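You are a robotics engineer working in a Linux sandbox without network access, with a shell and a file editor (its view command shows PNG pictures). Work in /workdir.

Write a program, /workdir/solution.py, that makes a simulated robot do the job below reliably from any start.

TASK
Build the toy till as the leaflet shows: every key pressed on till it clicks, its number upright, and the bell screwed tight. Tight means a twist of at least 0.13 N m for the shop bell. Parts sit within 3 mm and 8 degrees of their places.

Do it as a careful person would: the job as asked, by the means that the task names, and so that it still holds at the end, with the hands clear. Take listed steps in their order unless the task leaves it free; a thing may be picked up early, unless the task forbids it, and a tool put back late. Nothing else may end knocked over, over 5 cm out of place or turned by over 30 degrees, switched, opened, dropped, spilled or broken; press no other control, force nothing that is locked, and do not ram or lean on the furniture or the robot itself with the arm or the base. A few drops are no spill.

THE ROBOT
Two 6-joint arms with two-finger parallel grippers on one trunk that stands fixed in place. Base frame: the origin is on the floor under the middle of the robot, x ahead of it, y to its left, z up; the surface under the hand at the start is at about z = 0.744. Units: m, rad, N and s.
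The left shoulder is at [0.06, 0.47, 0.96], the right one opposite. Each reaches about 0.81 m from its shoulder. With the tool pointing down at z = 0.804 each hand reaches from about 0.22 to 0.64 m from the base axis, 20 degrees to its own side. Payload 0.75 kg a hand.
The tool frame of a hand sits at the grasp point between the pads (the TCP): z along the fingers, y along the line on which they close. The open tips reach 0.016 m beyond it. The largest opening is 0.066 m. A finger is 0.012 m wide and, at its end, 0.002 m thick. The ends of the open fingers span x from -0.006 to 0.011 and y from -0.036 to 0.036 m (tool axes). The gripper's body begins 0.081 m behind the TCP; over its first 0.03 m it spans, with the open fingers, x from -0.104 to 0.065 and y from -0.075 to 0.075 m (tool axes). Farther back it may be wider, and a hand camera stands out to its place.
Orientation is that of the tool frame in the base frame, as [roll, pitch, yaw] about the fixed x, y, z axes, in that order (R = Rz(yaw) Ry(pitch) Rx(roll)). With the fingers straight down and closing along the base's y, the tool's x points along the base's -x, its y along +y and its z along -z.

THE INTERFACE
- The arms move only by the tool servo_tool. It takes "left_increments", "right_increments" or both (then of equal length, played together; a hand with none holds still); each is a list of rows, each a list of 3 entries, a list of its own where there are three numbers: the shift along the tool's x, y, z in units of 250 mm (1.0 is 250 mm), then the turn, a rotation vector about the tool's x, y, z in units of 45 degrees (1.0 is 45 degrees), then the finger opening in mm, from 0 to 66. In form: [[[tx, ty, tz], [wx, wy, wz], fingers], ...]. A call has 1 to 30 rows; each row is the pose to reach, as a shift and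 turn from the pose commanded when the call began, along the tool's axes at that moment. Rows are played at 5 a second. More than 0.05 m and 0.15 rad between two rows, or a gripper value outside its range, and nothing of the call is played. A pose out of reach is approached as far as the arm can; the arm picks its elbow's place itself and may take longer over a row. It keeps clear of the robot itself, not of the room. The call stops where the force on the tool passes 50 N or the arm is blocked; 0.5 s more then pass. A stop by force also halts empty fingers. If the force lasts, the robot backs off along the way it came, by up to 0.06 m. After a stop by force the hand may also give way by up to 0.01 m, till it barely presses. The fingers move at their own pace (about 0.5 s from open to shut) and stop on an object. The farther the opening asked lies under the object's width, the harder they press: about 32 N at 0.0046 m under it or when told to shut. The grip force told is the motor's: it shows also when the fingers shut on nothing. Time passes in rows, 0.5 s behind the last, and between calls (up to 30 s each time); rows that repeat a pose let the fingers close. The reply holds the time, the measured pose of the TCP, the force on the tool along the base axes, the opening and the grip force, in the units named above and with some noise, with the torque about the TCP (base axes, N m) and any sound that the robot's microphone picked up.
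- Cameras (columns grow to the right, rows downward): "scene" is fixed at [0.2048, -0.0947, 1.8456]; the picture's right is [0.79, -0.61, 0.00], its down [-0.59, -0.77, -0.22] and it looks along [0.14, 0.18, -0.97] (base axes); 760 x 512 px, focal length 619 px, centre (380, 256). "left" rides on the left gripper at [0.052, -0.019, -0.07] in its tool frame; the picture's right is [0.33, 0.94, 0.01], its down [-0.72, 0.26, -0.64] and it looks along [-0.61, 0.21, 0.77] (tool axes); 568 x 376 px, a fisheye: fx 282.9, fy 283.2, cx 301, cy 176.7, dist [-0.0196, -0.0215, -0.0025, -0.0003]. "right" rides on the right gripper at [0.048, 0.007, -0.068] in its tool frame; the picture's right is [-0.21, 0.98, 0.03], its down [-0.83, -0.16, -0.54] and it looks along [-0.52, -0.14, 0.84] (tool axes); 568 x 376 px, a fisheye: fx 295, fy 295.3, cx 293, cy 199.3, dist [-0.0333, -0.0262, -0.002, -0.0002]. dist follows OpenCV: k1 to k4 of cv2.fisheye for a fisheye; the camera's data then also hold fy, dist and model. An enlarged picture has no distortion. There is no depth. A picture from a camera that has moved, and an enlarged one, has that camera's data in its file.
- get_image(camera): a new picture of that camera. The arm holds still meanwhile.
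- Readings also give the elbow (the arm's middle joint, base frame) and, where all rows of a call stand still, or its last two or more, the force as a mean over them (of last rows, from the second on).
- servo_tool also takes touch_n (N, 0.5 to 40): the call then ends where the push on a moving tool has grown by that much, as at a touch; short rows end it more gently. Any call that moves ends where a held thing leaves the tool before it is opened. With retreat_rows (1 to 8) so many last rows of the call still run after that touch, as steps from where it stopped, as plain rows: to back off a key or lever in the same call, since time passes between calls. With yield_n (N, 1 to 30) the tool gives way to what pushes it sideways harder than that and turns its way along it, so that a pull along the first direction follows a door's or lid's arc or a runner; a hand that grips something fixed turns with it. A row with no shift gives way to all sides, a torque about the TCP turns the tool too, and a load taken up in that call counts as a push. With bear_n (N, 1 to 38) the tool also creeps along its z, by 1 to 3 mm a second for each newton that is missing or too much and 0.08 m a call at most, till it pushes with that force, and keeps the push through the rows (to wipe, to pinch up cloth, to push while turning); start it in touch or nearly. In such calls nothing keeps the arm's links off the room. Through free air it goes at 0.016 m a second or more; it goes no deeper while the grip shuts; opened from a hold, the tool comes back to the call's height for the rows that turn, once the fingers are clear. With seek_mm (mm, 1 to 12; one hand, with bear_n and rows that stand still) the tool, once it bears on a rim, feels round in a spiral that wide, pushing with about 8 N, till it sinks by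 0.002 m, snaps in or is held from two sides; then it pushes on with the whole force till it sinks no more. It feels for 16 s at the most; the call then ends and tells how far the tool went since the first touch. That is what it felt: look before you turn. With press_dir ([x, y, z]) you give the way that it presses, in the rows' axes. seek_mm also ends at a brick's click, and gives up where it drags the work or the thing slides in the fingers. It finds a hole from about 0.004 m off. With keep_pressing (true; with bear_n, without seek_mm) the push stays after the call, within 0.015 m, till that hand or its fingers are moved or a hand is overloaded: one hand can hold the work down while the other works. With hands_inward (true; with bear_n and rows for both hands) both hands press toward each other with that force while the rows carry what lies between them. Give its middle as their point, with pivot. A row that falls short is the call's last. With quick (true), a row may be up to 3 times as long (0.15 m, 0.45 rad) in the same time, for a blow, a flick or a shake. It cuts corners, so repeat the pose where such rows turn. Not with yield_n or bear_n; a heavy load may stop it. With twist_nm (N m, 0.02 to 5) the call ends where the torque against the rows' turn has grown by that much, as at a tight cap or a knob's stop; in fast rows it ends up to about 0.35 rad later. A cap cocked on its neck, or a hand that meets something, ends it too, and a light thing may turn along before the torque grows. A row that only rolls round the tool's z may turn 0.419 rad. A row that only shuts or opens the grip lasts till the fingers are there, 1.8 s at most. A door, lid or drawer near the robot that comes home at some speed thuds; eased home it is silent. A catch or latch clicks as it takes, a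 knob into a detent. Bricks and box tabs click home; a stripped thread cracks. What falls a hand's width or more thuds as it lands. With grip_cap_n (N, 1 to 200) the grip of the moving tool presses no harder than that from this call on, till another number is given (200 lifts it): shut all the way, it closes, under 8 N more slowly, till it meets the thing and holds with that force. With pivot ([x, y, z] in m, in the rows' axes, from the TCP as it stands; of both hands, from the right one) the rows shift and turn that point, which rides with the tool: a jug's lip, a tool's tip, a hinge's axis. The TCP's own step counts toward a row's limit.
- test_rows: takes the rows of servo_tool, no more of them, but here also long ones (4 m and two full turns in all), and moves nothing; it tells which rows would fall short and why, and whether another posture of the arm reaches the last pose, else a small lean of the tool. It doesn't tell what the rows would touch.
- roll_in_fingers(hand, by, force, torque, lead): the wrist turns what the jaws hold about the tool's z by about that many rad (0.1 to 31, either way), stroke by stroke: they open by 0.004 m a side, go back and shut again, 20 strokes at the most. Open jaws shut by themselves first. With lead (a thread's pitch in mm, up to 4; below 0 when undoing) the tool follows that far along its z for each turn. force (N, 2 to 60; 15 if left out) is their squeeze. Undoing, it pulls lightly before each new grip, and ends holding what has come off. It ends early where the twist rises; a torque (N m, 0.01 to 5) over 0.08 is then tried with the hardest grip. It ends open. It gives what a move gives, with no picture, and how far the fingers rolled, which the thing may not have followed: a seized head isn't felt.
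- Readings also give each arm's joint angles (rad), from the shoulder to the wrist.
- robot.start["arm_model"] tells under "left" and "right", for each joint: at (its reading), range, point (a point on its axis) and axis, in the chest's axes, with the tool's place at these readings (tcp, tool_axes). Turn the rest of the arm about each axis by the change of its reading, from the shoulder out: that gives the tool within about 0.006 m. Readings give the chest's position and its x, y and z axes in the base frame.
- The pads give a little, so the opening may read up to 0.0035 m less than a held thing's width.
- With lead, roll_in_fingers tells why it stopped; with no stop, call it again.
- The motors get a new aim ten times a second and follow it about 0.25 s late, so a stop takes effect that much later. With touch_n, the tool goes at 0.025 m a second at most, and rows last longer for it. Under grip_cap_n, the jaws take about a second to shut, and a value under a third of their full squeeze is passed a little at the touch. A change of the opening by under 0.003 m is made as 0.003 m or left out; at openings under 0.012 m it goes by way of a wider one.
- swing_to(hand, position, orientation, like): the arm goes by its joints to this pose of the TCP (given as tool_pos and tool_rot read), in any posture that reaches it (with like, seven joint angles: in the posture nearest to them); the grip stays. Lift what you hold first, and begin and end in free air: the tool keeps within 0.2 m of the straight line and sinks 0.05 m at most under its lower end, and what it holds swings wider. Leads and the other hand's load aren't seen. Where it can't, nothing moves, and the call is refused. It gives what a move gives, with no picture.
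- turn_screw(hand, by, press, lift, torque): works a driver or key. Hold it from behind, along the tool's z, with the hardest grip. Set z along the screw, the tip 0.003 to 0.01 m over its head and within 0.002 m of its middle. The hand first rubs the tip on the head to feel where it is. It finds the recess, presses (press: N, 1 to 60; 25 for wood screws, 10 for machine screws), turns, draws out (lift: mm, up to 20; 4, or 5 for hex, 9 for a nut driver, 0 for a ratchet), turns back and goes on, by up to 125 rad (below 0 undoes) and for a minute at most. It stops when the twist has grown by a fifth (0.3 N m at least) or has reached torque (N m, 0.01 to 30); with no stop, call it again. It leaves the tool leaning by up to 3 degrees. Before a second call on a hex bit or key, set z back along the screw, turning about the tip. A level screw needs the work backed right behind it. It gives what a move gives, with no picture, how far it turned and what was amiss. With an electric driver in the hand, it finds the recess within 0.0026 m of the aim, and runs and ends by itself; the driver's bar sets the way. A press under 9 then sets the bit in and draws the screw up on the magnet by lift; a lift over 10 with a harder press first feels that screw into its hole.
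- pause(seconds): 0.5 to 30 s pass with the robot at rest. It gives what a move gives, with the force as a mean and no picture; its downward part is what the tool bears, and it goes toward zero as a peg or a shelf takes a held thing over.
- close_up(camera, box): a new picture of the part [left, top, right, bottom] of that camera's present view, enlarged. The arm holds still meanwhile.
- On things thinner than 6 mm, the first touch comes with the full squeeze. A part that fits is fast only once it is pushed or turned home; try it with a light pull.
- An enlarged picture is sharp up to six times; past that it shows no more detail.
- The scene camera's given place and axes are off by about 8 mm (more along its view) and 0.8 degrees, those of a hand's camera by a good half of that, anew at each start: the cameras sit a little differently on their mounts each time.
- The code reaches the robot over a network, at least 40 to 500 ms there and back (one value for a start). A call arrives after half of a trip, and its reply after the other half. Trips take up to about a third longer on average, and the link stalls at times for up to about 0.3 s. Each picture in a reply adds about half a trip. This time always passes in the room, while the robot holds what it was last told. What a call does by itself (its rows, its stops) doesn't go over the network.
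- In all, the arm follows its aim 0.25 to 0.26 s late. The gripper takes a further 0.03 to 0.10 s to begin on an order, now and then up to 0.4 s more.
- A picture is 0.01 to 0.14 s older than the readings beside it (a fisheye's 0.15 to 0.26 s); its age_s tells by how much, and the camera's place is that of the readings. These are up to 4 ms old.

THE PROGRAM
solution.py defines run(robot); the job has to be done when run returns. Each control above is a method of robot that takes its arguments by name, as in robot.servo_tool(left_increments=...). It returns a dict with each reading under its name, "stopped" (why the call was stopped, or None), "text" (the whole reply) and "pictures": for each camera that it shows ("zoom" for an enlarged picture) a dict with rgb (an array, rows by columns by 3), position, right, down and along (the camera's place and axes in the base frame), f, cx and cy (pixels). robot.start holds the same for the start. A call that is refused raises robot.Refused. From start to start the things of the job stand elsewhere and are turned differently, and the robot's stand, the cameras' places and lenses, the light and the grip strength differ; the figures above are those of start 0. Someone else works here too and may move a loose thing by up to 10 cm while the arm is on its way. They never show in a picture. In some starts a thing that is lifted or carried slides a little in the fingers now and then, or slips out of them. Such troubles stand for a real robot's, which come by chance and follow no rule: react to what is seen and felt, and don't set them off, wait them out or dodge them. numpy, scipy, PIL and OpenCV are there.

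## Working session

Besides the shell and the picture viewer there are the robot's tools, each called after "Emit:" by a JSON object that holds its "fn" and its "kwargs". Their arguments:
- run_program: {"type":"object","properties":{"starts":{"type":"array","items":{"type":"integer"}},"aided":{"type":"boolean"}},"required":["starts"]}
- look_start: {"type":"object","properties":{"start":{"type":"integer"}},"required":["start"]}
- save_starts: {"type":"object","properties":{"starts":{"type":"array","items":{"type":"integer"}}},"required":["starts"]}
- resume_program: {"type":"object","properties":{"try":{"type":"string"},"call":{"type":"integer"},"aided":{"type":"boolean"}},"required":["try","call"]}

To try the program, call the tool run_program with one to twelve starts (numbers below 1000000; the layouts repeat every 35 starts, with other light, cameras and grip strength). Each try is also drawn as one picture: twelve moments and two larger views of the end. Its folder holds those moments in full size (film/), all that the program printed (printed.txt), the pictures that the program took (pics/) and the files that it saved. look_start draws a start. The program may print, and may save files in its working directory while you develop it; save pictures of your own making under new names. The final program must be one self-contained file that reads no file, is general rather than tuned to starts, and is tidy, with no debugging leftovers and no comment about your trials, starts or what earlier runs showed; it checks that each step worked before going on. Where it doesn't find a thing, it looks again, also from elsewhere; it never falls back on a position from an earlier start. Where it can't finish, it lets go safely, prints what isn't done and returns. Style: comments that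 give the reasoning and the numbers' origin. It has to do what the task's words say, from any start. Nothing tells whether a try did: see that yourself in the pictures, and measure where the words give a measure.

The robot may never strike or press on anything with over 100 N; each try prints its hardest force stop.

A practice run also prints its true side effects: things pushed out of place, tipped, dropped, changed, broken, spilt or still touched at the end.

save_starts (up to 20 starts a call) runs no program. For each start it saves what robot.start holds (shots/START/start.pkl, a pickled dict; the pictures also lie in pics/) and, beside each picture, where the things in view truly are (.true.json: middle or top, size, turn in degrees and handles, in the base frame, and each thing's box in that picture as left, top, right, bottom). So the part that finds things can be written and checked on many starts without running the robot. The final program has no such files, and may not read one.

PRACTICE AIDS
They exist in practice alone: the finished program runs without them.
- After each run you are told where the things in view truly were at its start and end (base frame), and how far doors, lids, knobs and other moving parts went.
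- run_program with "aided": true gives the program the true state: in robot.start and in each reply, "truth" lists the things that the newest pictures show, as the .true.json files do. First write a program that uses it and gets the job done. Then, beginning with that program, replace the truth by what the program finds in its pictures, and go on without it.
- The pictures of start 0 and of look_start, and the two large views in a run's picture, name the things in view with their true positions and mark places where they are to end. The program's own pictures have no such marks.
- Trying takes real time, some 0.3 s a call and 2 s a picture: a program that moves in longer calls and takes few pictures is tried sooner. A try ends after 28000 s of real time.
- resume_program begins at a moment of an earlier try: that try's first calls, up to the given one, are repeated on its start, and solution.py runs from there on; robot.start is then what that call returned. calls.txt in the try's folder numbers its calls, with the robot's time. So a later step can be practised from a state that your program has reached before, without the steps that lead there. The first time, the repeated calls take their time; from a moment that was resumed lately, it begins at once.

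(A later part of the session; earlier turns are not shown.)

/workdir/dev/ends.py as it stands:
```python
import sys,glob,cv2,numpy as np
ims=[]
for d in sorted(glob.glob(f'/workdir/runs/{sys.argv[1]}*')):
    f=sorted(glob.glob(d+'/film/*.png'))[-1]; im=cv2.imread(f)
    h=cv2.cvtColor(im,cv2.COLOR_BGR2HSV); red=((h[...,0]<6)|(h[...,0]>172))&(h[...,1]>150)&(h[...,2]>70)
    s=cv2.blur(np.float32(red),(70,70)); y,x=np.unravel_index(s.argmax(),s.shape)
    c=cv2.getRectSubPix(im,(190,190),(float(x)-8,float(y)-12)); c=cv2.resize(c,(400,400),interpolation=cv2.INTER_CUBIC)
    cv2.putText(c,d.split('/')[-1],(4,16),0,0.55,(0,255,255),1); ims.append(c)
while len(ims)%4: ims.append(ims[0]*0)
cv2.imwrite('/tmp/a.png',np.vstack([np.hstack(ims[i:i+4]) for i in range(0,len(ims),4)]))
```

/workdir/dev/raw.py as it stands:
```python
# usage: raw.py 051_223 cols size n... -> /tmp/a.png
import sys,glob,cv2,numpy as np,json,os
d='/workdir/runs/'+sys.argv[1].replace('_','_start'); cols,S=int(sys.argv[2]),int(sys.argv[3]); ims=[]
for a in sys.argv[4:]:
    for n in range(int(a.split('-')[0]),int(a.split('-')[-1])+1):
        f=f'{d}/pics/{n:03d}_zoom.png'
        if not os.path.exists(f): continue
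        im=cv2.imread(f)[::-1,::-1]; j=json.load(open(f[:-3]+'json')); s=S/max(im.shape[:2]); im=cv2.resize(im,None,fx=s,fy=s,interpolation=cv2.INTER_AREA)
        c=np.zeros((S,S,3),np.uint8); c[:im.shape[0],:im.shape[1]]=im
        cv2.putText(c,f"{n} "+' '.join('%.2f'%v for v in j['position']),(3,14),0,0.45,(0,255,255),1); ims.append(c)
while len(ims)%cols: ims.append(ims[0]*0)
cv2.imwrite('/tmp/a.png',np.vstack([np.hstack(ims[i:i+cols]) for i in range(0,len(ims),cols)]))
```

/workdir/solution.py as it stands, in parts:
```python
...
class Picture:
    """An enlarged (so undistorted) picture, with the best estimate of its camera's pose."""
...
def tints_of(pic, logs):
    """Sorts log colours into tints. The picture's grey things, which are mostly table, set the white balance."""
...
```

View /workdir/runs/083_start578/film.png

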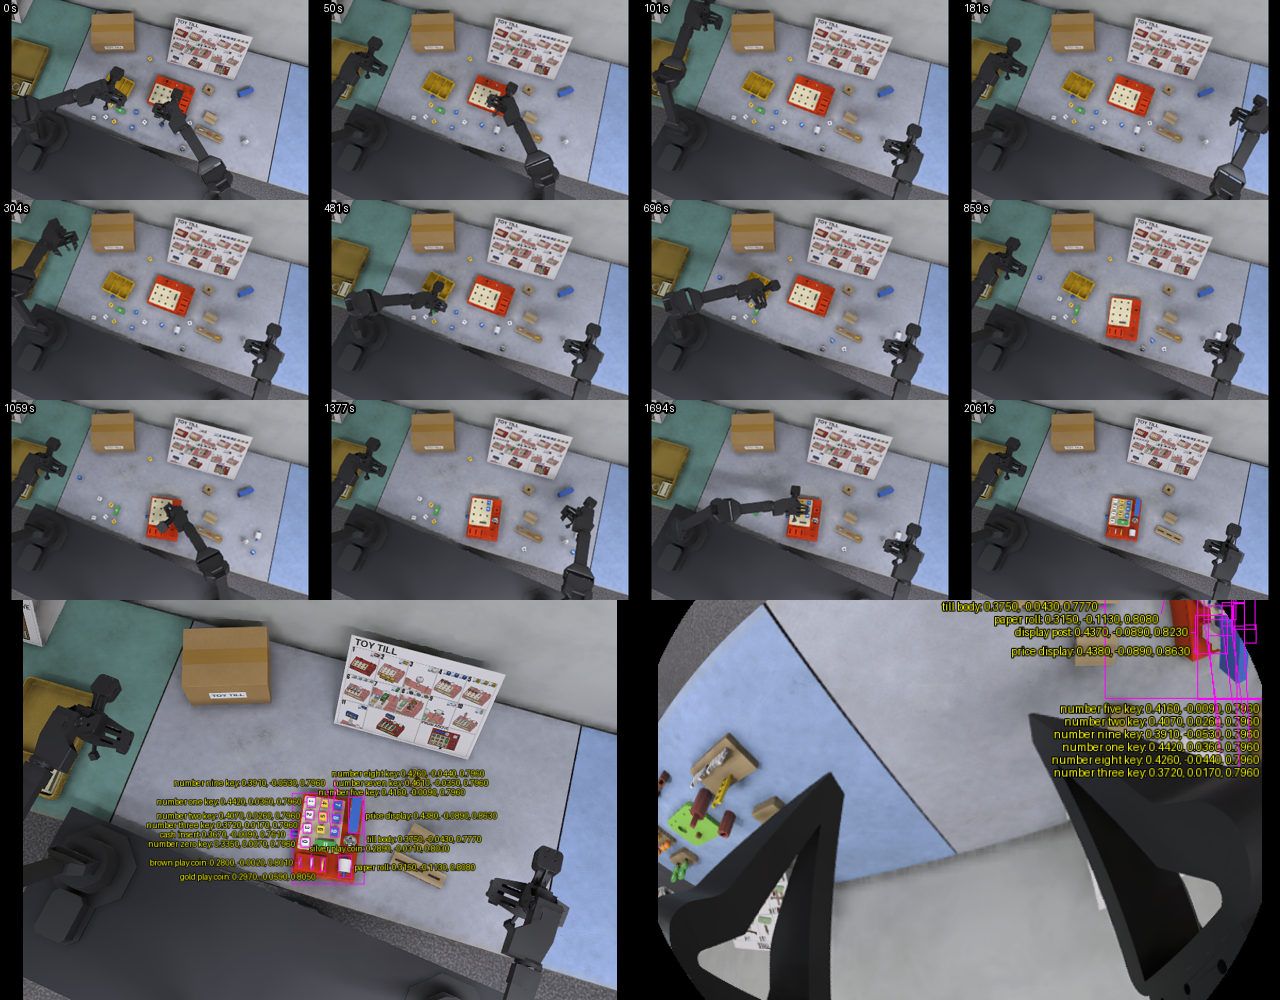

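```bash
cd /workdir; grep -n "cast" src/*.py | cut -c1-150; awk '$2>715 && $2<900 {printf "%s:%.0f%s ", $1,$2,substr($4,1,2)}' runs/083_start578/calls.txt; echo; cat dev/callof.py; sed -n 60,197p src/e_arm.py
```

```text
src/c_vision.py:12:    """An enlarged (so undistorted) picture, with the best estimate of its camera's pose. Given no colour cast, it takes its own.""
src/c_vision.py:14:    def __init__(self, data, camera_pose, fingers=(), cast=None):
src/c_vision.py:18:        # In logarithms, light and colour cast drop out of the step across an edge.
src/c_vision.py:20:        self.cast = np.median(lit_tints(log), 0) if cast is None else cast
src/c_vision.py:21:        self.log, self.blurs = log - self.cast, {}
src/e_arm.py:22:        self.cast = None                             # its camera's colour cast; the first picture, a wide one of the grey table, tell
src/e_arm.py:210:        pic = Picture(data, self.tool @ self.chain.mount, self.fingers(), self.cast)
src/e_arm.py:211:        self.cast = pic.cast
469:716se 470:718se 471:720se 472:725se 473:727se 474:729se 475:730se 476:732se 477:732sw 478:735se 479:736cl 480:740se 481:740cl 482:743se 483:743cl 484:747se 485:748sw 486:751se 487:752cl 488:754se 489:755cl 490:758se 491:758cl 492:761se 493:761cl 494:764se 495:765cl 496:768se 497:770se 498:773se 499:773cl 500:775se 501:777se 502:779se 503:785se 504:786se 505:788se 506:790se 507:791se 508:792sw 509:795se 510:796cl 511:800se 512:800cl 513:803se 514:803cl 515:807se 516:808sw 517:811se 518:812cl 519:814se 520:815cl 521:818se 522:818cl 523:821se 524:821cl 525:824se 526:824cl 527:828se 528:831se 529:833se 530:833cl 531:835se 532:837se 533:838se 534:845se 535:847se 536:848se 537:850se 538:852se 539:853se 540:853cl 541:857se 542:860se 543:863se 544:863cl 545:865se 546:867se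 547:869se 548:871se 549:872se 550:874se 551:876sw 552:879se 553:879cl 554:883se 555:883cl 556:884cl 557:888se 558:888cl 559:891se 560:891cl 561:894se 562:895cl 563:898se 564:898cl 565:899se 
# usage: callof.py 069_535 picture numbers -> call numbers
import sys,glob
d='/workdir/runs/'+sys.argv[1].replace('_','_start')
P=sorted(int(f.split('/')[-1].split('_')[0]) for f in glob.glob(d+'/pics/*_zoom.json'))
C=[int(l.split()[0]) for l in open(d+'/calls.txt') if 'close_up' in l]
print(len(P),len(C),{n:C[P.index(int(n))] for n in sys.argv[2:]})
        above = poses.copy()
        above[:, 2, 3] += 0.04
        ok &= self.chain.ik_many(above, spare - 2 * MM)[1]
        straightness = (0.48 / np.maximum(q[:, 2] - self.chain.crank, 0.1)) ** 4          # a stretched arm aims badly
        return np.where(ok, np.sum(((2 * q - LOW - HIGH) / (HIGH - LOW)) ** 6, 1) * 0.5 + 0.02 * q[:, 5] ** 2 + straightness, np.inf)

    def levers(self, q):
        """How fast the arm's weight, taken to sit in the wrist, rises with each joint (m per rad)."""
        return self.chain.jacobian(q, apply(self.chain.fk(q), [0, 0, -0.13]))[2]

    def lead(self, q, direction):
        lead = self.habit[:, 0] * self.levers(q) + self.habit[:, 1] * direction + self.habit[:, 2]
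        return lead + self.load * self.chain.jacobian(q)[2] / STIFFNESS if self.load else lead

    def beyond(self, force):
        """How far past their angles the soft joints must be aimed for the fingertips to press with this force."""
        return self.chain.jacobian(self.angles, apply(self.tool, FINGERTIP))[:3].T @ force / STIFFNESS

    def learn(self, direction):
        """One step of a Kalman filter for each joint that has moved freely in a known direction."""
        features = np.c_[self.levers(self.q), direction, np.ones(6)]
        fading = np.array([1, 1, 0.85])
        for j in np.flatnonzero(np.abs(direction) > 0.99):
            self.habit[j] *= fading
            self.doubt[j] = self.doubt[j] * np.outer(fading, fading) + np.diag([0.0003, 0.0002, 0.0016]) ** 2
            gain = self.doubt[j] @ features[j]
            gain /= features[j] @ gain + 0.003 ** 2
            self.habit[j] += gain * np.clip(self.aim[j] - self.q[j] - self.habit[j] @ features[j], -0.012, 0.012)
            self.doubt[j] -= np.outer(gain, features[j] @ self.doubt[j])

    def rows(self, aims):
        back = inv(self.chain.fk(self.aim))
        steps = [back @ self.chain.fk(aim) for aim in aims]
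        return [[list(D[:3, 3] / 0.25), list(turn_of(D) / (45 * DEG)), float(self.opening / MM)] for D in steps]

    def play(self, aims, **options):
        """Sends joint aims as rows, in calls that turn less than half a turn. Tells why it stopped, if it did."""
        pairs, aims = zip([self.aim, *aims], aims), []
        for a, b in pairs:                           # a row may go 0.05 m and 0.15 rad, a quick one three times as far
            step = step_to(self.chain.fk(a), self.chain.fk(b)) / (3 if options.get("quick") else 1)
            aims += list(np.linspace(a, b, 2 + int(max(norm(step[:3]) / 0.045, norm(step[3:]) / 0.14)))[1:])
        while aims:
            turned = np.cumsum(np.abs(np.diff([self.aim] + aims[:30], axis=0)).sum(1))
            count = max(1, np.searchsorted(turned, 3.0))
            part, aims = aims[:count], aims[count:]
            reply = self.read(self.robot.servo_tool(**{self.hand + "_increments": self.rows(part)}, **options))
            self.aim = np.array(part[-1])
            self.aim_known &= "out of reach" not in reply["text"]
            if reply["stopped"]:
                self.lose_aim()
                return reply["stopped"]
        return None

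    def lose_aim(self):
        """After a stop the robot has changed both arms' aims by itself; the next swing sets one anew."""
        for arm in (self, self.other):
            arm.aim, arm.aim_known = arm.q + arm.lead(arm.q, 0), False

    def check(self, stopped):
        if stopped:
            raise Trouble(f"the {self.hand} arm was stopped: {stopped}")

    def swing(self, angles):
        q = angles - self.chain.offsets
        aim = q + self.lead(q, np.clip((q - self.q) / 0.005, -1, 1))
        T = self.chain.fk(aim)
        try:
            reply = self.read(self.robot.swing_to(
                hand=self.hand, position=list(T[:3, 3]), like=list(np.insert(aim * self.chain.sign, 2, 0)),
                orientation=list(Rotation.from_matrix(T[:3, :3]).as_euler("xyz"))))
        except self.robot.Refused:
            self.check(self.follow([[angles]], 0.1))
            return
        self.aim, self.aim_known = aim, True
        if reply["stopped"]:
            self.lose_aim()

    def paced(self, qs, speed):
        """Motor angles, row by row, along a path: at up to speed m/s, easing in and out, and resting at its end."""
        tools = [self.chain.fk(q) for q in qs]
        steps = np.array([step_to(A, B) for A, B in zip(tools, tools[1:])])
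        turned = np.maximum(norm(steps[:, 3:]), np.abs(np.diff(qs, axis=0)).max(1))
        way = np.r_[0, np.cumsum(np.maximum(norm(steps[:, :3]), 0.18 * turned) + 1e-9)]
        count = int(np.ceil(way[-1] / (0.2 * speed))) + 2
        pace = np.minimum(1, np.minimum(np.arange(1, count + 1) / 2, (np.arange(count, 0, -1) - 0.5) / 3))
        marks = way[-1] * np.r_[np.cumsum(pace) / pace.sum(), 1]
        return np.array([np.interp(marks, way, column) for column in qs.T]).T

    def follow(self, legs, speed=0.3, learn=True, push=None, **options):
        """Goes along legs, each a list of true joint angles, leading sag and friction.

        With push, a force in N, the fingertips then press with that force for a moment and ease off again.
        """
        aims, first, last, direction = [], self.q, self.q, np.zeros(6)
        for leg in legs:
            first, qs = last, np.vstack([last, leg - self.chain.offsets])
            if leg is legs[-1] or np.ptp(qs, axis=0).max() > 0.005:
                for q in self.paced(qs, speed):
                    direction, last = np.clip(direction + (q - last) / 0.002, -1, 1), q
                    aims.append(q + self.lead(q, direction))
        if push is not None:
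            aims += [aims[-1] + self.beyond(push) * share for share in (0.35, 0.7, 1, 1, 0.4, 0, 0)]
        stopped = self.play(aims, quick=speed > 0.1, **options)
        if learn and push is None and not stopped and self.aim_known and not self.load:
            self.learn(direction * (np.abs(last - first) > 0.015))
        return stopped

    def line(self, T, speed=0.1, **options):
        """Takes the tool straight to the true pose T."""
        step = step_to(self.tool, T)
        shares = np.linspace(0, 1, 2 + int(norm(step[:3]) / 0.01))[1:]
        angles, ok = self.chain.ik_many(np.array([nudge(self.tool, step * s) for s in shares]), -4 * MM)
        if not ok.all():
            raise Trouble(f"the {self.hand} hand can't reach that far")
        return self.follow([angles], speed, **options)

    def rise(self, by, speed=0.08):
        """Draws the tool straight up, as far as the arm's reach allows."""
        self.check(self.follow([[self.near(raised(self.tool, dz)) for dz in np.linspace(0, by, 6)[1:]]], speed))

    def trim(self, T):
        """One small move of those joints that are off the true pose T; the others rest in the middle of their friction."""
        miss = self.chain.ik_many(T[None])[0][0] - self.angles
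        if np.abs(miss).max() > 0.5:
            raise Trouble(f"the {self.hand} hand is far from where it should be")
        effect = np.abs(miss) * np.maximum(norm(self.chain.jacobian(self.q)[:3].T), 0.05)
        direction = np.sign(miss) * (effect > 0.4 * MM)
        aim = self.q + miss * np.abs(direction) + self.lead(self.q, direction)
        self.check(self.play([self.aim + (aim - self.aim) * s for s in (0.65, 1, 1)]))
        self.learn(direction)

    def grip(self, opening, rows=1, **options):
        self.opening = float(np.clip(opening, 0, OPEN))
        return self.play([self.aim] * rows, **options)

    def fingers(self):
        """The fingers as bodies in the camera's frame."""
        return [(FINGERS[side], inv(self.chain.mount) @ pose([0, side * self.gap / 2, 0])) for side in (1, -1)]
```

```bash
cd /workdir && python3 - <<'EOF' > /tmp/ns.txt
import glob
d='/workdir/runs/083_start578'
P=sorted(int(f.split('/')[-1].split('_')[0]) for f in glob.glob(d+'/pics/*_zoom.json'))
C=[int(l.split()[0]) for l in open(d+'/calls.txt') if 'close_up' in l]
print(*[P[i] for i,c in enumerate(C) if c in (499,510,530,540,544) or 553<=c<=625][:32])
EOF
python3 dev/raw.py 083_578 8 195 $(cat /tmp/ns.txt); grep -n "def holding" -A4 src/e_arm.py; grep -n '"till"' -B6 -A3 src/b_parts.py
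```

```text
43:    def holding(self):
44-        return self.part is not None and self.gap > self.span / 2
45-
46-    def hull(self, opening):
47-        """Points on the fingers, the gripper and its camera, in the tool's frame."""
79-        return f"key {self.name}" if self.name in STEMS else f"{self.name} coin" if self.name in SLOTS else self.name
80-
81-
82-def kit(scale):
83-    """The till, the rack in which the coins come, and then the pieces in the leaflet's order."""
84-    level, on_side, on_end = np.eye(3), Rx(90 * DEG), Ry(90 * DEG)
85:    parts = [Part("till", "red", scale, TILL, (0, 0, 0),
86-                  [((*STEMS[name], 55), axis, 8.75, 3) for name, axis in (("total", X), ("9", X), ("9", Y), ("6", X), ("6", Y))],
87-                  [(level, 360)]),
88-             Part("rack", "wood", scale, [block("wood", 151.3, 41.4, 0, 13, 3, bevel=0.5)], (0, 0, 0), [], [(level, 180)])]
```

View /tmp/a.png

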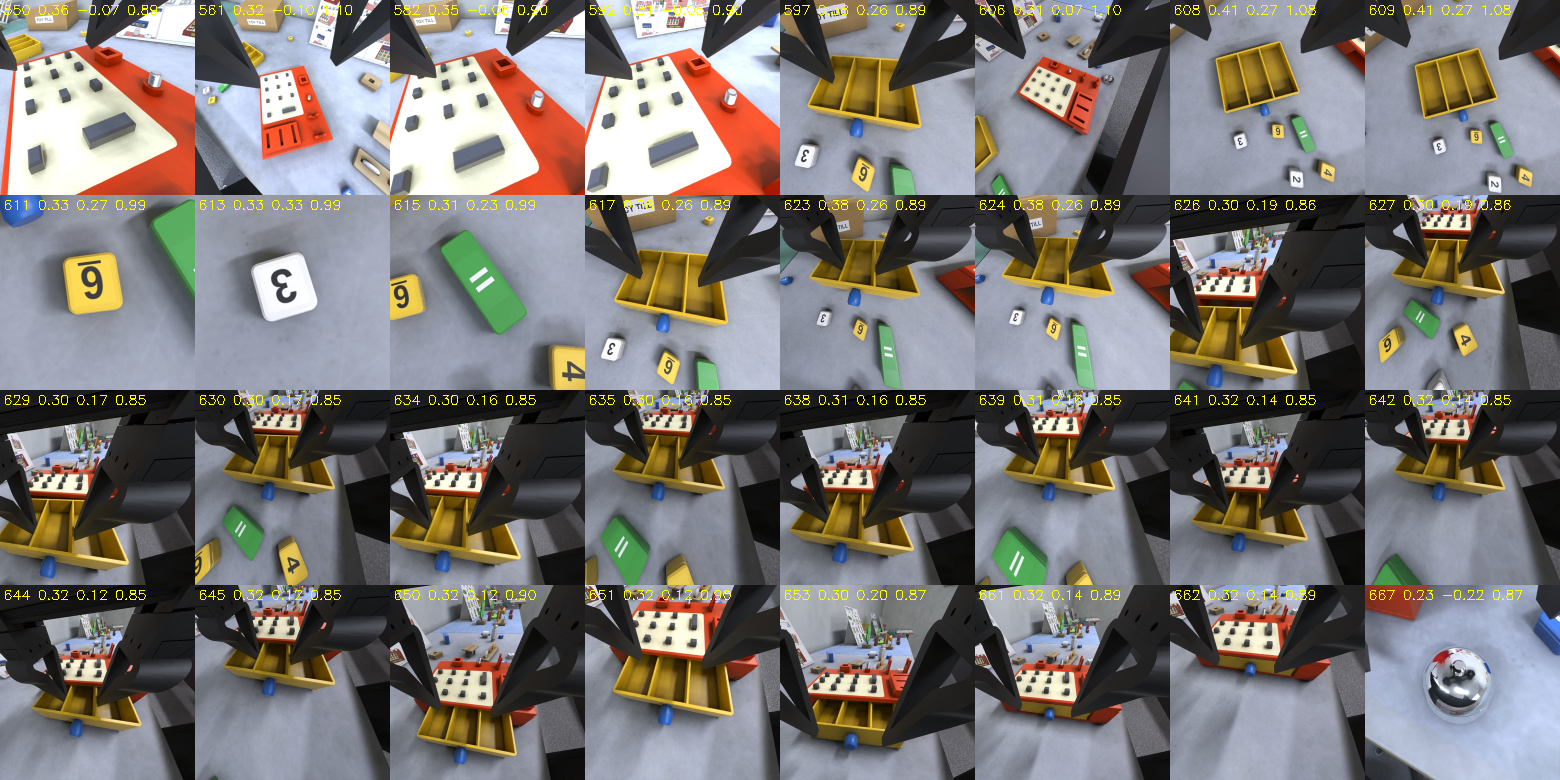

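```bash
cd /workdir && python3 dev/final.py && cp solution.py old/final_084.py && diff old/final_081.py solution.py; cat > /tmp/t.py <<'EOF'
import json,cv2,numpy as np,sys
sys.path.insert(0,'/workdir'); import solution as S
def load(n,cast):
    j=json.load(open(f'/workdir/runs/083_start581/pics/{n:03d}_zoom.json')); j['rgb']=np.ascontiguousarray(cv2.imread(f'/workdir/runs/083_start581/pics/{n:03d}_zoom.png')[...,::-1])
    return S.Picture(j,np.eye(4),(),cast)
c=load(36,None).cast; print(c,c.dtype)
for cast in (0*c,c):
    p=load(293,cast); print(p.log.dtype,np.bincount(S.tints_of(p,p.log).ravel(),minlength=6))
EOF
python3 /tmp/t.py
```

```text
2546 lines; longest 146
348a349,354
> def lit_tints(log):
>     """The log colours, less their green, of a sample of the pixels that are lighter than the fingers and the floor."""
>     some = log[::8, ::8].reshape(-1, 3)
>     return (some - some[:, 1:2])[some[:, 1] >= min(4.3, some[:, 1].max())]
> 
> 
350c356
<     """An enlarged (so undistorted) picture, with the best estimate of its camera's pose."""
---
>     """An enlarged (so undistorted) picture, with the best estimate of its camera's pose. Given no colour cast, it takes its own."""
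352c358
<     def __init__(self, data, camera_pose, fingers=()):
---
>     def __init__(self, data, camera_pose, fingers=(), cast=None):
357,358c363,365
<         self.log = np.log(cv2.GaussianBlur(self.rgb.astype(np.float32), (0, 0), 0.7) + 12)
<         self.blurs = {}
---
>         log = np.log(cv2.GaussianBlur(self.rgb.astype(np.float32), (0, 0), 0.7) + 12)
>         self.cast = np.median(lit_tints(log), 0) if cast is None else cast
>         self.log, self.blurs = log - self.cast, {}
666a674
>         self.cast = None                             # its camera's colour cast; the first picture, a wide one of the grey table, tells it
854c862,864
<         return Picture(data, self.tool @ self.chain.mount, self.fingers())
---
>         pic = Picture(data, self.tool @ self.chain.mount, self.fingers(), self.cast)
>         self.cast = pic.cast
>         return pic
904,906c914,916
<     """Sorts log colours into tints. The picture's grey things, which are mostly table, set the white balance."""
<     tint = (pic.log - pic.log[..., 1:2])[::8, ::8].reshape(-1, 3)
<     greys = tint[(norm(tint) < 0.2) & (pic.log[::8, ::8, 1].ravel() > 4.3)]
---
>     """Sorts log colours into tints. The picture's grey things, which are mostly table, trim the white balance."""
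>     tint = lit_tints(pic.log)
>     greys = tint[norm(tint) < 0.2]
[-0.22784638  0.          0.11523104] float32
float32 [289090  14766   1804      0    465  16499]
float32 [263469  15396   1389      0    845  41525]
```

Emit:
{"fn": "run_program", "kwargs": {"starts": [581,652,583,584,585,586,587,588]}}

```text
start 581: the program ran to its end; ended at 1671 s after 1133 calls; force stops 1, the hardest at 50 N; side effects: none; picture: runs/085_start581/film.png
truly, at the start (base frame, m): till body middle [0.57, 0.018, 0.773], turned 84.0 degrees; cash insert middle [0.591, 0.424, 0.749], turned 112.0 degrees; display post middle [0.414, -0.369, 0.767], turned 59.0 degrees; price display middle [0.589, -0.311, 0.753], turned 151.0 degrees; paper roll middle [0.345, 0.065, 0.748], turned 79.0 degrees; gold play coin middle [0.395, -0.158, 0.754], turned 99.0 degrees; silver play coin middle [0.412, -0.258, 0.751], turned 99.0 degrees; brown play coin middle [0.404, -0.209, 0.749], turned 99.0 degrees; number five key middle [0.327, 0.228, 0.739], turned 92.0 degrees; number seven key middle [0.439, 0.218, 0.739], turned -109.0 degrees; number two key middle [0.647, 0.184, 0.739], turned -35.0 degrees; number nine key middle [0.33, 0.134, 0.739], turned 104.0 degrees; number one key middle [0.403, 0.054, 0.739], turned 20.0 degrees; number zero key middle [0.415, 0.348, 0.739], turned 91.0 degrees; number eight key middle [0.673, 0.28, 0.739], turned -144.0 degrees; number three key middle [0.477, 0.201, 0.739], turned 154.0 degrees
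truly, at the end (base frame, m): till body middle [0.424, -0.009, 0.773], turned -164.0 degrees; cash insert middle [0.415, 0.027, 0.756], turned -164.0 degrees; display post middle [0.492, -0.057, 0.822], turned 106.0 degrees; price display middle [0.492, -0.058, 0.865], turned -163.0 degrees; paper roll middle [0.361, -0.087, 0.807], turned 16.0 degrees; gold play coin middle [0.339, -0.03, 0.803], turned -164.0 degrees; silver play coin middle [0.33, 0.001, 0.801], turned -164.0 degrees; brown play coin middle [0.323, 0.033, 0.799], turned -164.0 degrees; number five key middle [0.468, 0.028, 0.793], turned -164.0 degrees; number seven key middle [0.516, 0.001, 0.793], turned -165.0 degrees; number two key middle [0.457, 0.065, 0.793], turned -164.0 degrees; number nine key middle [0.441, -0.02, 0.793], turned -164.0 degrees; number one key middle [0.494, 0.076, 0.793], turned -164.0 degrees; number zero key middle [0.38, 0.043, 0.793], turned -164.0 degrees; number eight key middle [0.478, -0.01, 0.793], turned -164.0 degrees; number three key middle [0.419, 0.054, 0.793], turned -164.0 degrees
bell: tightened with 0.21 N m
The till is built.

start 652: the program ran to its end; ended at 1552 s after 951 calls; force stops 0; side effects: none; picture: runs/085_start652/film.png
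truly, at the start (base frame, m): till body middle [0.454, -0.077, 0.777], turned -176.0 degrees; cash insert middle [0.513, 0.311, 0.757], turned 10.0 degrees; display post middle [0.205, -0.135, 0.772], turned -154.0 degrees; price display middle [0.451, -0.368, 0.76], turned 86.0 degrees; paper roll middle [0.259, -0.24, 0.756], turned 91.0 degrees; gold play coin middle [0.35, -0.413, 0.76], turned 94.0 degrees; silver play coin middle [0.344, -0.327, 0.759], turned 97.0 degrees; brown play coin middle [0.347, -0.371, 0.757], turned 94.0 degrees; number five key middle [0.262, 0.359, 0.748], turned 174.0 degrees; number seven key middle [0.257, 0.292, 0.748], turned 4.0 degrees; number two key middle [0.301, 0.055, 0.748], turned 64.0 degrees; number nine key middle [0.3, -0.106, 0.748], turned 45.0 degrees; number one key middle [0.28, 0.192, 0.748], turned 130.0 degrees; number zero key middle [0.525, 0.11, 0.748], turned -103.0 degrees; number eight key middle [0.262, -0.03, 0.748], turned 141.0 degrees; number three key middle [0.217, 0.133, 0.748], turned 79.0 degrees
truly, at the end (base frame, m): till body middle [0.356, -0.005, 0.777], turned -180.0 degrees; cash insert middle [0.356, 0.028, 0.762], turned -180.0 degrees; display post middle [0.4, -0.06, 0.819], turned 90.0 degrees; price display middle [0.401, -0.06, 0.856], turned -180.0 degrees; paper roll middle [0.283, -0.054, 0.806], turned -180.0 degrees; gold play coin middle [0.283, -0.002, 0.803], turned -180.0 degrees; silver play coin middle [0.281, 0.026, 0.801], turned -180.0 degrees; brown play coin middle [0.281, 0.054, 0.799], turned -180.0 degrees; number five key middle [0.4, 0.016, 0.795], turned -180.0 degrees; number seven key middle [0.433, -0.018, 0.795], turned -180.0 degrees;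 number two key middle [0.4, 0.049, 0.795], turned -180.0 degrees; number nine key middle [0.367, -0.018, 0.795], turned -180.0 degrees; number one key middle [0.433, 0.049, 0.795], turned -180.0 degrees; number zero key middle [0.331, 0.048, 0.795], turned -179.0 degrees; number eight key middle [0.4, -0.018, 0.795], turned -180.0 degrees; number three key middle [0.366, 0.049, 0.795], turned -180.0 degrees
bell: tightened with 0.20 N m
The till is built.

start 583: the program ran to its end; ended at 1775 s after 1090 calls; force stops 0; side effects: none; picture: runs/085_start583/film.png
truly, at the start (base frame, m): till body middle [0.481, -0.156, 0.784], turned -88.0 degrees; cash insert middle [0.581, 0.194, 0.762], turned 107.0 degrees; display post middle [0.316, -0.305, 0.778], turned 166.0 degrees; price display middle [0.51, -0.588, 0.765], turned -145.0 degrees; paper roll middle [0.271, -0.417, 0.761], turned 155.0 degrees; gold play coin middle [0.369, -0.357, 0.766], turned 84.0 degrees; silver play coin middle [0.36, -0.45, 0.764], turned 84.0 degrees; brown play coin middle [0.364, -0.404, 0.762], turned 84.0 degrees; number five key middle [0.271, 0.162, 0.753], turned 101.0 degrees; number seven key middle [0.32, -0.006, 0.753], turned -88.0 degrees; number two key middle [0.505, 0.327, 0.753], turned -45.0 degrees; number nine key middle [0.294, 0.219, 0.753], turned -148.0 degrees; number one key middle [0.329, -0.123, 0.753], turned 179.0 degrees; number zero key middle [0.339, 0.129, 0.753], turned 8.0 degrees; number eight key middle [0.272, 0.309, 0.753], turned -24.0 degrees; number three key middle [0.397, 0.077, 0.753], turned 144.0 degrees
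truly, at the end (base frame, m): till body middle [0.361, -0.005, 0.784], turned -165.0 degrees; cash insert middle [0.353, 0.029, 0.768], turned -165.0 degrees; display post middle [0.422, -0.051, 0.829], turned -165.0 degrees; price display middle [0.422, -0.051, 0.869], turned -165.0 degrees; paper roll middle [0.298, -0.075, 0.815], turned 15.0 degrees; gold play coin middle [0.284, -0.021, 0.812], turned 15.0 degrees; silver play coin middle [0.276, 0.007, 0.81], turned -165.0 degrees; brown play coin middle [0.267, 0.036, 0.808], turned -165.0 degrees; number five key middle [0.401, 0.029, 0.803], turned -165.0 degrees; number seven key middle [0.445, 0.003, 0.803], turned -165.0 degrees; number two key middle [0.392, 0.063, 0.803], turned -165.0 degrees; number nine key middle [0.376, -0.015, 0.803], turned -165.0 degrees; number one key middle [0.427, 0.072, 0.803], turned -165.0 degrees; number zero key middle [0.321, 0.044, 0.803], turned -165.0 degrees; number eight key middle [0.411, -0.006, 0.803], turned -165.0 degrees; number three key middle [0.357, 0.054, 0.803], turned -165.0 degrees
bell: tightened with 0.24 N m
The till is built.

start 584: the program ran to its end; ended at 1397 s after 906 calls; force stops 0; side effects: none; picture: runs/085_start584/film.png
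truly, at the start (base frame, m): till body middle [0.459, -0.013, 0.772], turned 86.0 degrees; cash insert middle [0.494, 0.391, 0.751], turned 29.0 degrees; display post middle [0.491, -0.309, 0.767], turned -139.0 degrees; price display middle [0.47, -0.367, 0.754], turned 8.0 degrees; paper roll middle [0.287, -0.382, 0.75], turned 104.0 degrees; gold play coin middle [0.29, -0.238, 0.755], turned 92.0 degrees; silver play coin middle [0.287, -0.147, 0.753], turned 92.0 degrees; brown play coin middle [0.289, -0.193, 0.751], turned 92.0 degrees; number five key middle [0.27, 0.01, 0.742], turned -96.0 degrees; number seven key middle [0.415, 0.192, 0.742], turned 106.0 degrees; number two key middle [0.306, 0.057, 0.742], turned 41.0 degrees; number nine key middle [0.348, -0.003, 0.742], turned -124.0 degrees; number one key middle [0.297, 0.421, 0.742], turned -39.0 degrees; number zero key middle [0.508, 0.136, 0.742], turned 129.0 degrees; number eight key middle [0.577, 0.151, 0.742], turned 139.0 degrees; number three key middle [0.302, 0.37, 0.742], turned 76.0 degrees
truly, at the end (base frame, m): till body middle [0.354, -0.004, 0.772], turned -179.0 degrees; cash insert middle [0.354, 0.031, 0.757], turned -179.0 degrees; display post middle [0.401, -0.061, 0.816], turned 92.0 degrees; price display middle [0.401, -0.061, 0.854], turned -178.0 degrees; paper roll middle [0.278, -0.055, 0.802], turned -178.0 degrees; gold play coin middle [0.277, -0.002, 0.799], turned -179.0 degrees; silver play coin middle [0.276, 0.028, 0.798], turned -179.0 degrees; brown play coin middle [0.276, 0.056, 0.796], turned -178.0 degrees; number five key middle [0.399, 0.019, 0.79], turned -179.0 degrees; number seven key middle [0.435, -0.015, 0.79], turned -178.0 degrees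; number two key middle [0.399, 0.053, 0.79], turned -179.0 degrees; number nine key middle [0.365, -0.017, 0.79], turned -179.0 degrees; number one key middle [0.433, 0.054, 0.79], turned -179.0 degrees; number zero key middle [0.327, 0.052, 0.79], turned -179.0 degrees; number eight key middle [0.4, -0.016, 0.79], turned -178.0 degrees; number three key middle [0.364, 0.053, 0.79], turned -179.0 degrees
bell: tightened with 0.24 N m
The till is built.

start 585: the program ran to its end; ended at 1815 s after 1020 calls; force stops 0; side effects: none; picture: runs/085_start585/film.png
truly, at the start (base frame, m): till body middle [0.537, 0.008, 0.782], turned -74.0 degrees; cash insert middle [0.538, 0.337, 0.758], turned -166.0 degrees; display post middle [0.337, -0.198, 0.775], turned -105.0 degrees; price display middle [0.606, -0.438, 0.761], turned -19.0 degrees; paper roll middle [0.541, -0.348, 0.757], turned -80.0 degrees; gold play coin middle [0.401, -0.287, 0.762], turned 105.0 degrees; silver play coin middle [0.428, -0.385, 0.76], turned 105.0 degrees; brown play coin middle [0.415, -0.337, 0.758], turned 105.0 degrees; number five key middle [0.298, 0.055, 0.748], turned 36.0 degrees; number seven key middle [0.56, 0.213, 0.748], turned 101.0 degrees; number two key middle [0.302, 0.133, 0.748], turned 37.0 degrees; number nine key middle [0.373, -0.024, 0.748], turned -113.0 degrees; number one key middle [0.437, 0.147, 0.748], turned -108.0 degrees; number zero key middle [0.326, 0.103, 0.748], turned -149.0 degrees; number eight key middle [0.324, 0.0, 0.748], turned -127.0 degrees; number three key middle [0.36, 0.197, 0.748], turned 28.0 degrees
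truly, at the end (base frame, m): till body middle [0.406, 0.022, 0.782], turned -166.0 degrees; cash insert middle [0.399, 0.059, 0.764], turned -166.0 degrees; display post middle [0.471, -0.029, 0.83], turned -76.0 degrees; price display middle [0.472, -0.028, 0.873], turned -166.0 degrees; paper roll middle [0.338, -0.052, 0.815], turned -166.0 degrees; gold play coin middle [0.321, 0.005, 0.812], turned -166.0 degrees; silver play coin middle [0.315, 0.037, 0.809], turned 14.0 degrees; brown play coin middle [0.306, 0.068, 0.807], turned -166.0 degrees; number five key middle [0.451, 0.057, 0.802], turned -166.0 degrees; number seven key middle [0.498, 0.029, 0.802], turned -166.0 degrees; number two key middle [0.442, 0.095, 0.802], turned -166.0 degrees; number nine key middle [0.423, 0.01, 0.802], turned -167.0 degrees; number one key middle [0.48, 0.104, 0.802], turned -166.0 degrees; number zero key middle [0.365, 0.076, 0.802], turned -167.0 degrees; number eight key middle [0.46, 0.02, 0.802], turned -167.0 degrees; number three key middle [0.404, 0.086, 0.802], turned -167.0 degrees
bell: tightened with 0.27 N m
The till is built.

start 586: the program ran to its end; ended at 1608 s after 998 calls; force stops 0; side effects: none; picture: runs/085_start586/film.png
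truly, at the start (base frame, m): till body middle [0.548, -0.082, 0.769], turned -103.0 degrees; cash insert middle [0.602, 0.226, 0.748], turned -10.0 degrees; display post middle [0.499, -0.471, 0.764], turned -6.0 degrees; price display middle [0.604, -0.412, 0.751], turned -91.0 degrees; paper roll middle [0.408, -0.167, 0.747], turned 42.0 degrees; gold play coin middle [0.414, -0.284, 0.752], turned 99.0 degrees; silver play coin middle [0.428, -0.375, 0.75], turned -78.0 degrees; brown play coin middle [0.421, -0.33, 0.748], turned 99.0 degrees; number five key middle [0.469, 0.47, 0.738], turned 45.0 degrees; number seven key middle [0.496, 0.124, 0.738], turned 74.0 degrees; number two key middle [0.474, 0.27, 0.738], turned -157.0 degrees; number nine key middle [0.295, 0.417, 0.738], turned -93.0 degrees; number one key middle [0.349, 0.031, 0.738], turned 59.0 degrees; number zero key middle [0.426, -0.034, 0.738], turned -17.0 degrees; number eight key middle [0.314, -0.076, 0.738], turned 162.0 degrees; number three key middle [0.462, 0.157, 0.738], turned 114.0 degrees
truly, at the end (base frame, m): till body middle [0.407, -0.006, 0.769], turned -167.0 degrees; cash insert middle [0.399, 0.029, 0.754], turned -167.0 degrees; display post middle [0.466, -0.053, 0.814], turned 13.0 degrees; price display middle [0.466, -0.053, 0.853], turned -167.0 degrees; paper roll middle [0.343, -0.074, 0.8], turned 13.0 degrees; brown play coin middle [0.316, 0.038, 0.793], turned -166.0 degrees; number five key middle [0.448, 0.026, 0.788], turned -167.0 degrees; number seven key middle [0.49, 0.0, 0.788], turned -167.0 degrees; number two key middle [0.44, 0.06, 0.788], turned -167.0 degrees; number nine key middle [0.421, -0.017, 0.788], turned -167.0 degrees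; number one key middle [0.474, 0.068, 0.788], turned -167.0 degrees; number zero key middle [0.369, 0.044, 0.788], turned -167.0 degrees; number eight key middle [0.456, -0.009, 0.788], turned -166.0 degrees; number three key middle [0.405, 0.052, 0.788], turned -167.0 degrees; number six key middle [0.413, 0.018, 0.788], turned -167.0 degrees; number four key middle [0.482, 0.034, 0.788], turned -167.0 degrees
bell: tightened with 0.21 N m
The till is built.

start 587: the program ran to its end; ended at 1491 s after 1011 calls; force stops 0; side effects: none; picture: runs/085_start587/film.png
truly, at the start (base frame, m): till body middle [0.48, -0.068, 0.768], turned -80.0 degrees; cash insert middle [0.565, 0.237, 0.747], turned -78.0 degrees; display post middle [0.509, -0.57, 0.762], turned 29.0 degrees; price display middle [0.287, -0.284, 0.749], turned 74.0 degrees; paper roll middle [0.26, -0.085, 0.745], turned -74.0 degrees; gold play coin middle [0.369, -0.243, 0.75], turned -93.0 degrees; silver play coin middle [0.368, -0.335, 0.748], turned 89.0 degrees; brown play coin middle [0.369, -0.29, 0.746], turned 89.0 degrees; number five key middle [0.422, 0.125, 0.737], turned -125.0 degrees; number seven key middle [0.356, -0.041, 0.737], turned -167.0 degrees; number two key middle [0.584, 0.1, 0.737], turned 15.0 degrees; number nine key middle [0.351, 0.217, 0.737], turned 143.0 degrees; number one key middle [0.315, 0.421, 0.737], turned -31.0 degrees; number zero key middle [0.417, 0.082, 0.737], turned 6.0 degrees; number eight key middle [0.265, 0.201, 0.737], turned -165.0 degrees; number three key middle [0.247, 0.355, 0.737], turned -128.0 degrees
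truly, at the end (base frame, m): till body middle [0.371, 0.012, 0.768], turned -166.0 degrees; cash insert middle [0.363, 0.045, 0.752], turned -166.0 degrees; display post middle [0.43, -0.034, 0.812], turned 14.0 degrees; price display middle [0.43, -0.033, 0.851], turned -166.0 degrees; paper roll middle [0.309, -0.055, 0.798], turned -166.0 degrees; gold play coin middle [0.293, -0.003, 0.795], turned 13.0 degrees; silver play coin middle [0.286, 0.025, 0.793], turned -167.0 degrees; brown play coin middle [0.281, 0.054, 0.791], turned -167.0 degrees; number five key middle [0.411, 0.044, 0.786], turned -166.0 degrees; number seven key middle [0.453, 0.018, 0.786], turned -166.0 degrees; number two key middle [0.403, 0.078, 0.786], turned -166.0 degrees; number nine key middle [0.385, 0.001, 0.786], turned -166.0 degrees; number one key middle [0.437, 0.086, 0.786], turned -166.0 degrees; number zero key middle [0.333, 0.061, 0.786], turned -166.0 degrees; number eight key middle [0.419, 0.01, 0.786], turned -166.0 degrees; number three key middle [0.369, 0.07, 0.786], turned -167.0 degrees
bell: tightened with 0.21 N m
The till is built.

start 588: the program ran to its end; ended at 1590 s after 1022 calls; force stops 0; side effects: none; picture: runs/085_start588/film.png
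truly, at the start (base frame, m): till body middle [0.534, 0.08, 0.77], turned -84.0 degrees; cash insert middle [0.529, 0.422, 0.748], turned 129.0 degrees; display post middle [0.673, 0.115, 0.764], turned 133.0 degrees; price display middle [0.584, -0.189, 0.751], turned 131.0 degrees; paper roll middle [0.343, -0.106, 0.747], turned 82.0 degrees; gold play coin middle [0.372, -0.289, 0.752], turned -92.0 degrees; silver play coin middle [0.375, -0.196, 0.75], turned -92.0 degrees; brown play coin middle [0.374, -0.243, 0.748], turned 88.0 degrees; number five key middle [0.398, 0.207, 0.739], turned -93.0 degrees; number seven key middle [0.396, 0.12, 0.739], turned 93.0 degrees; number two key middle [0.31, 0.196, 0.739], turned -95.0 degrees; number nine key middle [0.293, 0.393, 0.739], turned 5.0 degrees; number one key middle [0.568, 0.288, 0.739], turned -178.0 degrees; number zero key middle [0.32, 0.248, 0.739], turned 35.0 degrees; number eight key middle [0.434, 0.235, 0.739], turned 162.0 degrees; number three key middle [0.379, -0.014, 0.739], turned -36.0 degrees
truly, at the end (base frame, m): till body middle [0.401, 0.012, 0.77], turned -165.0 degrees; cash insert middle [0.392, 0.047, 0.754], turned -165.0 degrees; display post middle [0.462, -0.033, 0.815], turned 105.0 degrees; price display middle [0.463, -0.032, 0.854], turned -165.0 degrees; paper roll middle [0.339, -0.058, 0.801], turned 15.0 degrees; gold play coin middle [0.325, -0.005, 0.798], turned 15.0 degrees; silver play coin middle [0.315, 0.024, 0.796], turned 15.0 degrees; brown play coin middle [0.307, 0.053, 0.794], turned -165.0 degrees; number five key middle [0.441, 0.045, 0.789], turned -165.0 degrees; number seven key middle [0.485, 0.02, 0.789], turned -165.0 degrees;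 number two key middle [0.432, 0.08, 0.789], turned -164.0 degrees; number nine key middle [0.416, 0.002, 0.789], turned -165.0 degrees; number one key middle [0.466, 0.089, 0.789], turned -165.0 degrees; number zero key middle [0.361, 0.061, 0.789], turned -165.0 degrees; number eight key middle [0.45, 0.011, 0.789], turned -165.0 degrees; number three key middle [0.397, 0.071, 0.789], turned -165.0 degrees
bell: tightened with 0.21 N m
The till is built.
```

```bash
cd /workdir && python3 dev/ends.py 085_ && cp /tmp/a.png /tmp/b.png; n=$(ls runs/085_start586/pics/*_zoom.png | sed 's/.*\///; s/_.*//' | sort -n | tail -16 | tr '\n' ' '); python3 dev/raw.py 085_586 8 195 $n
```

```text
(no output)
```

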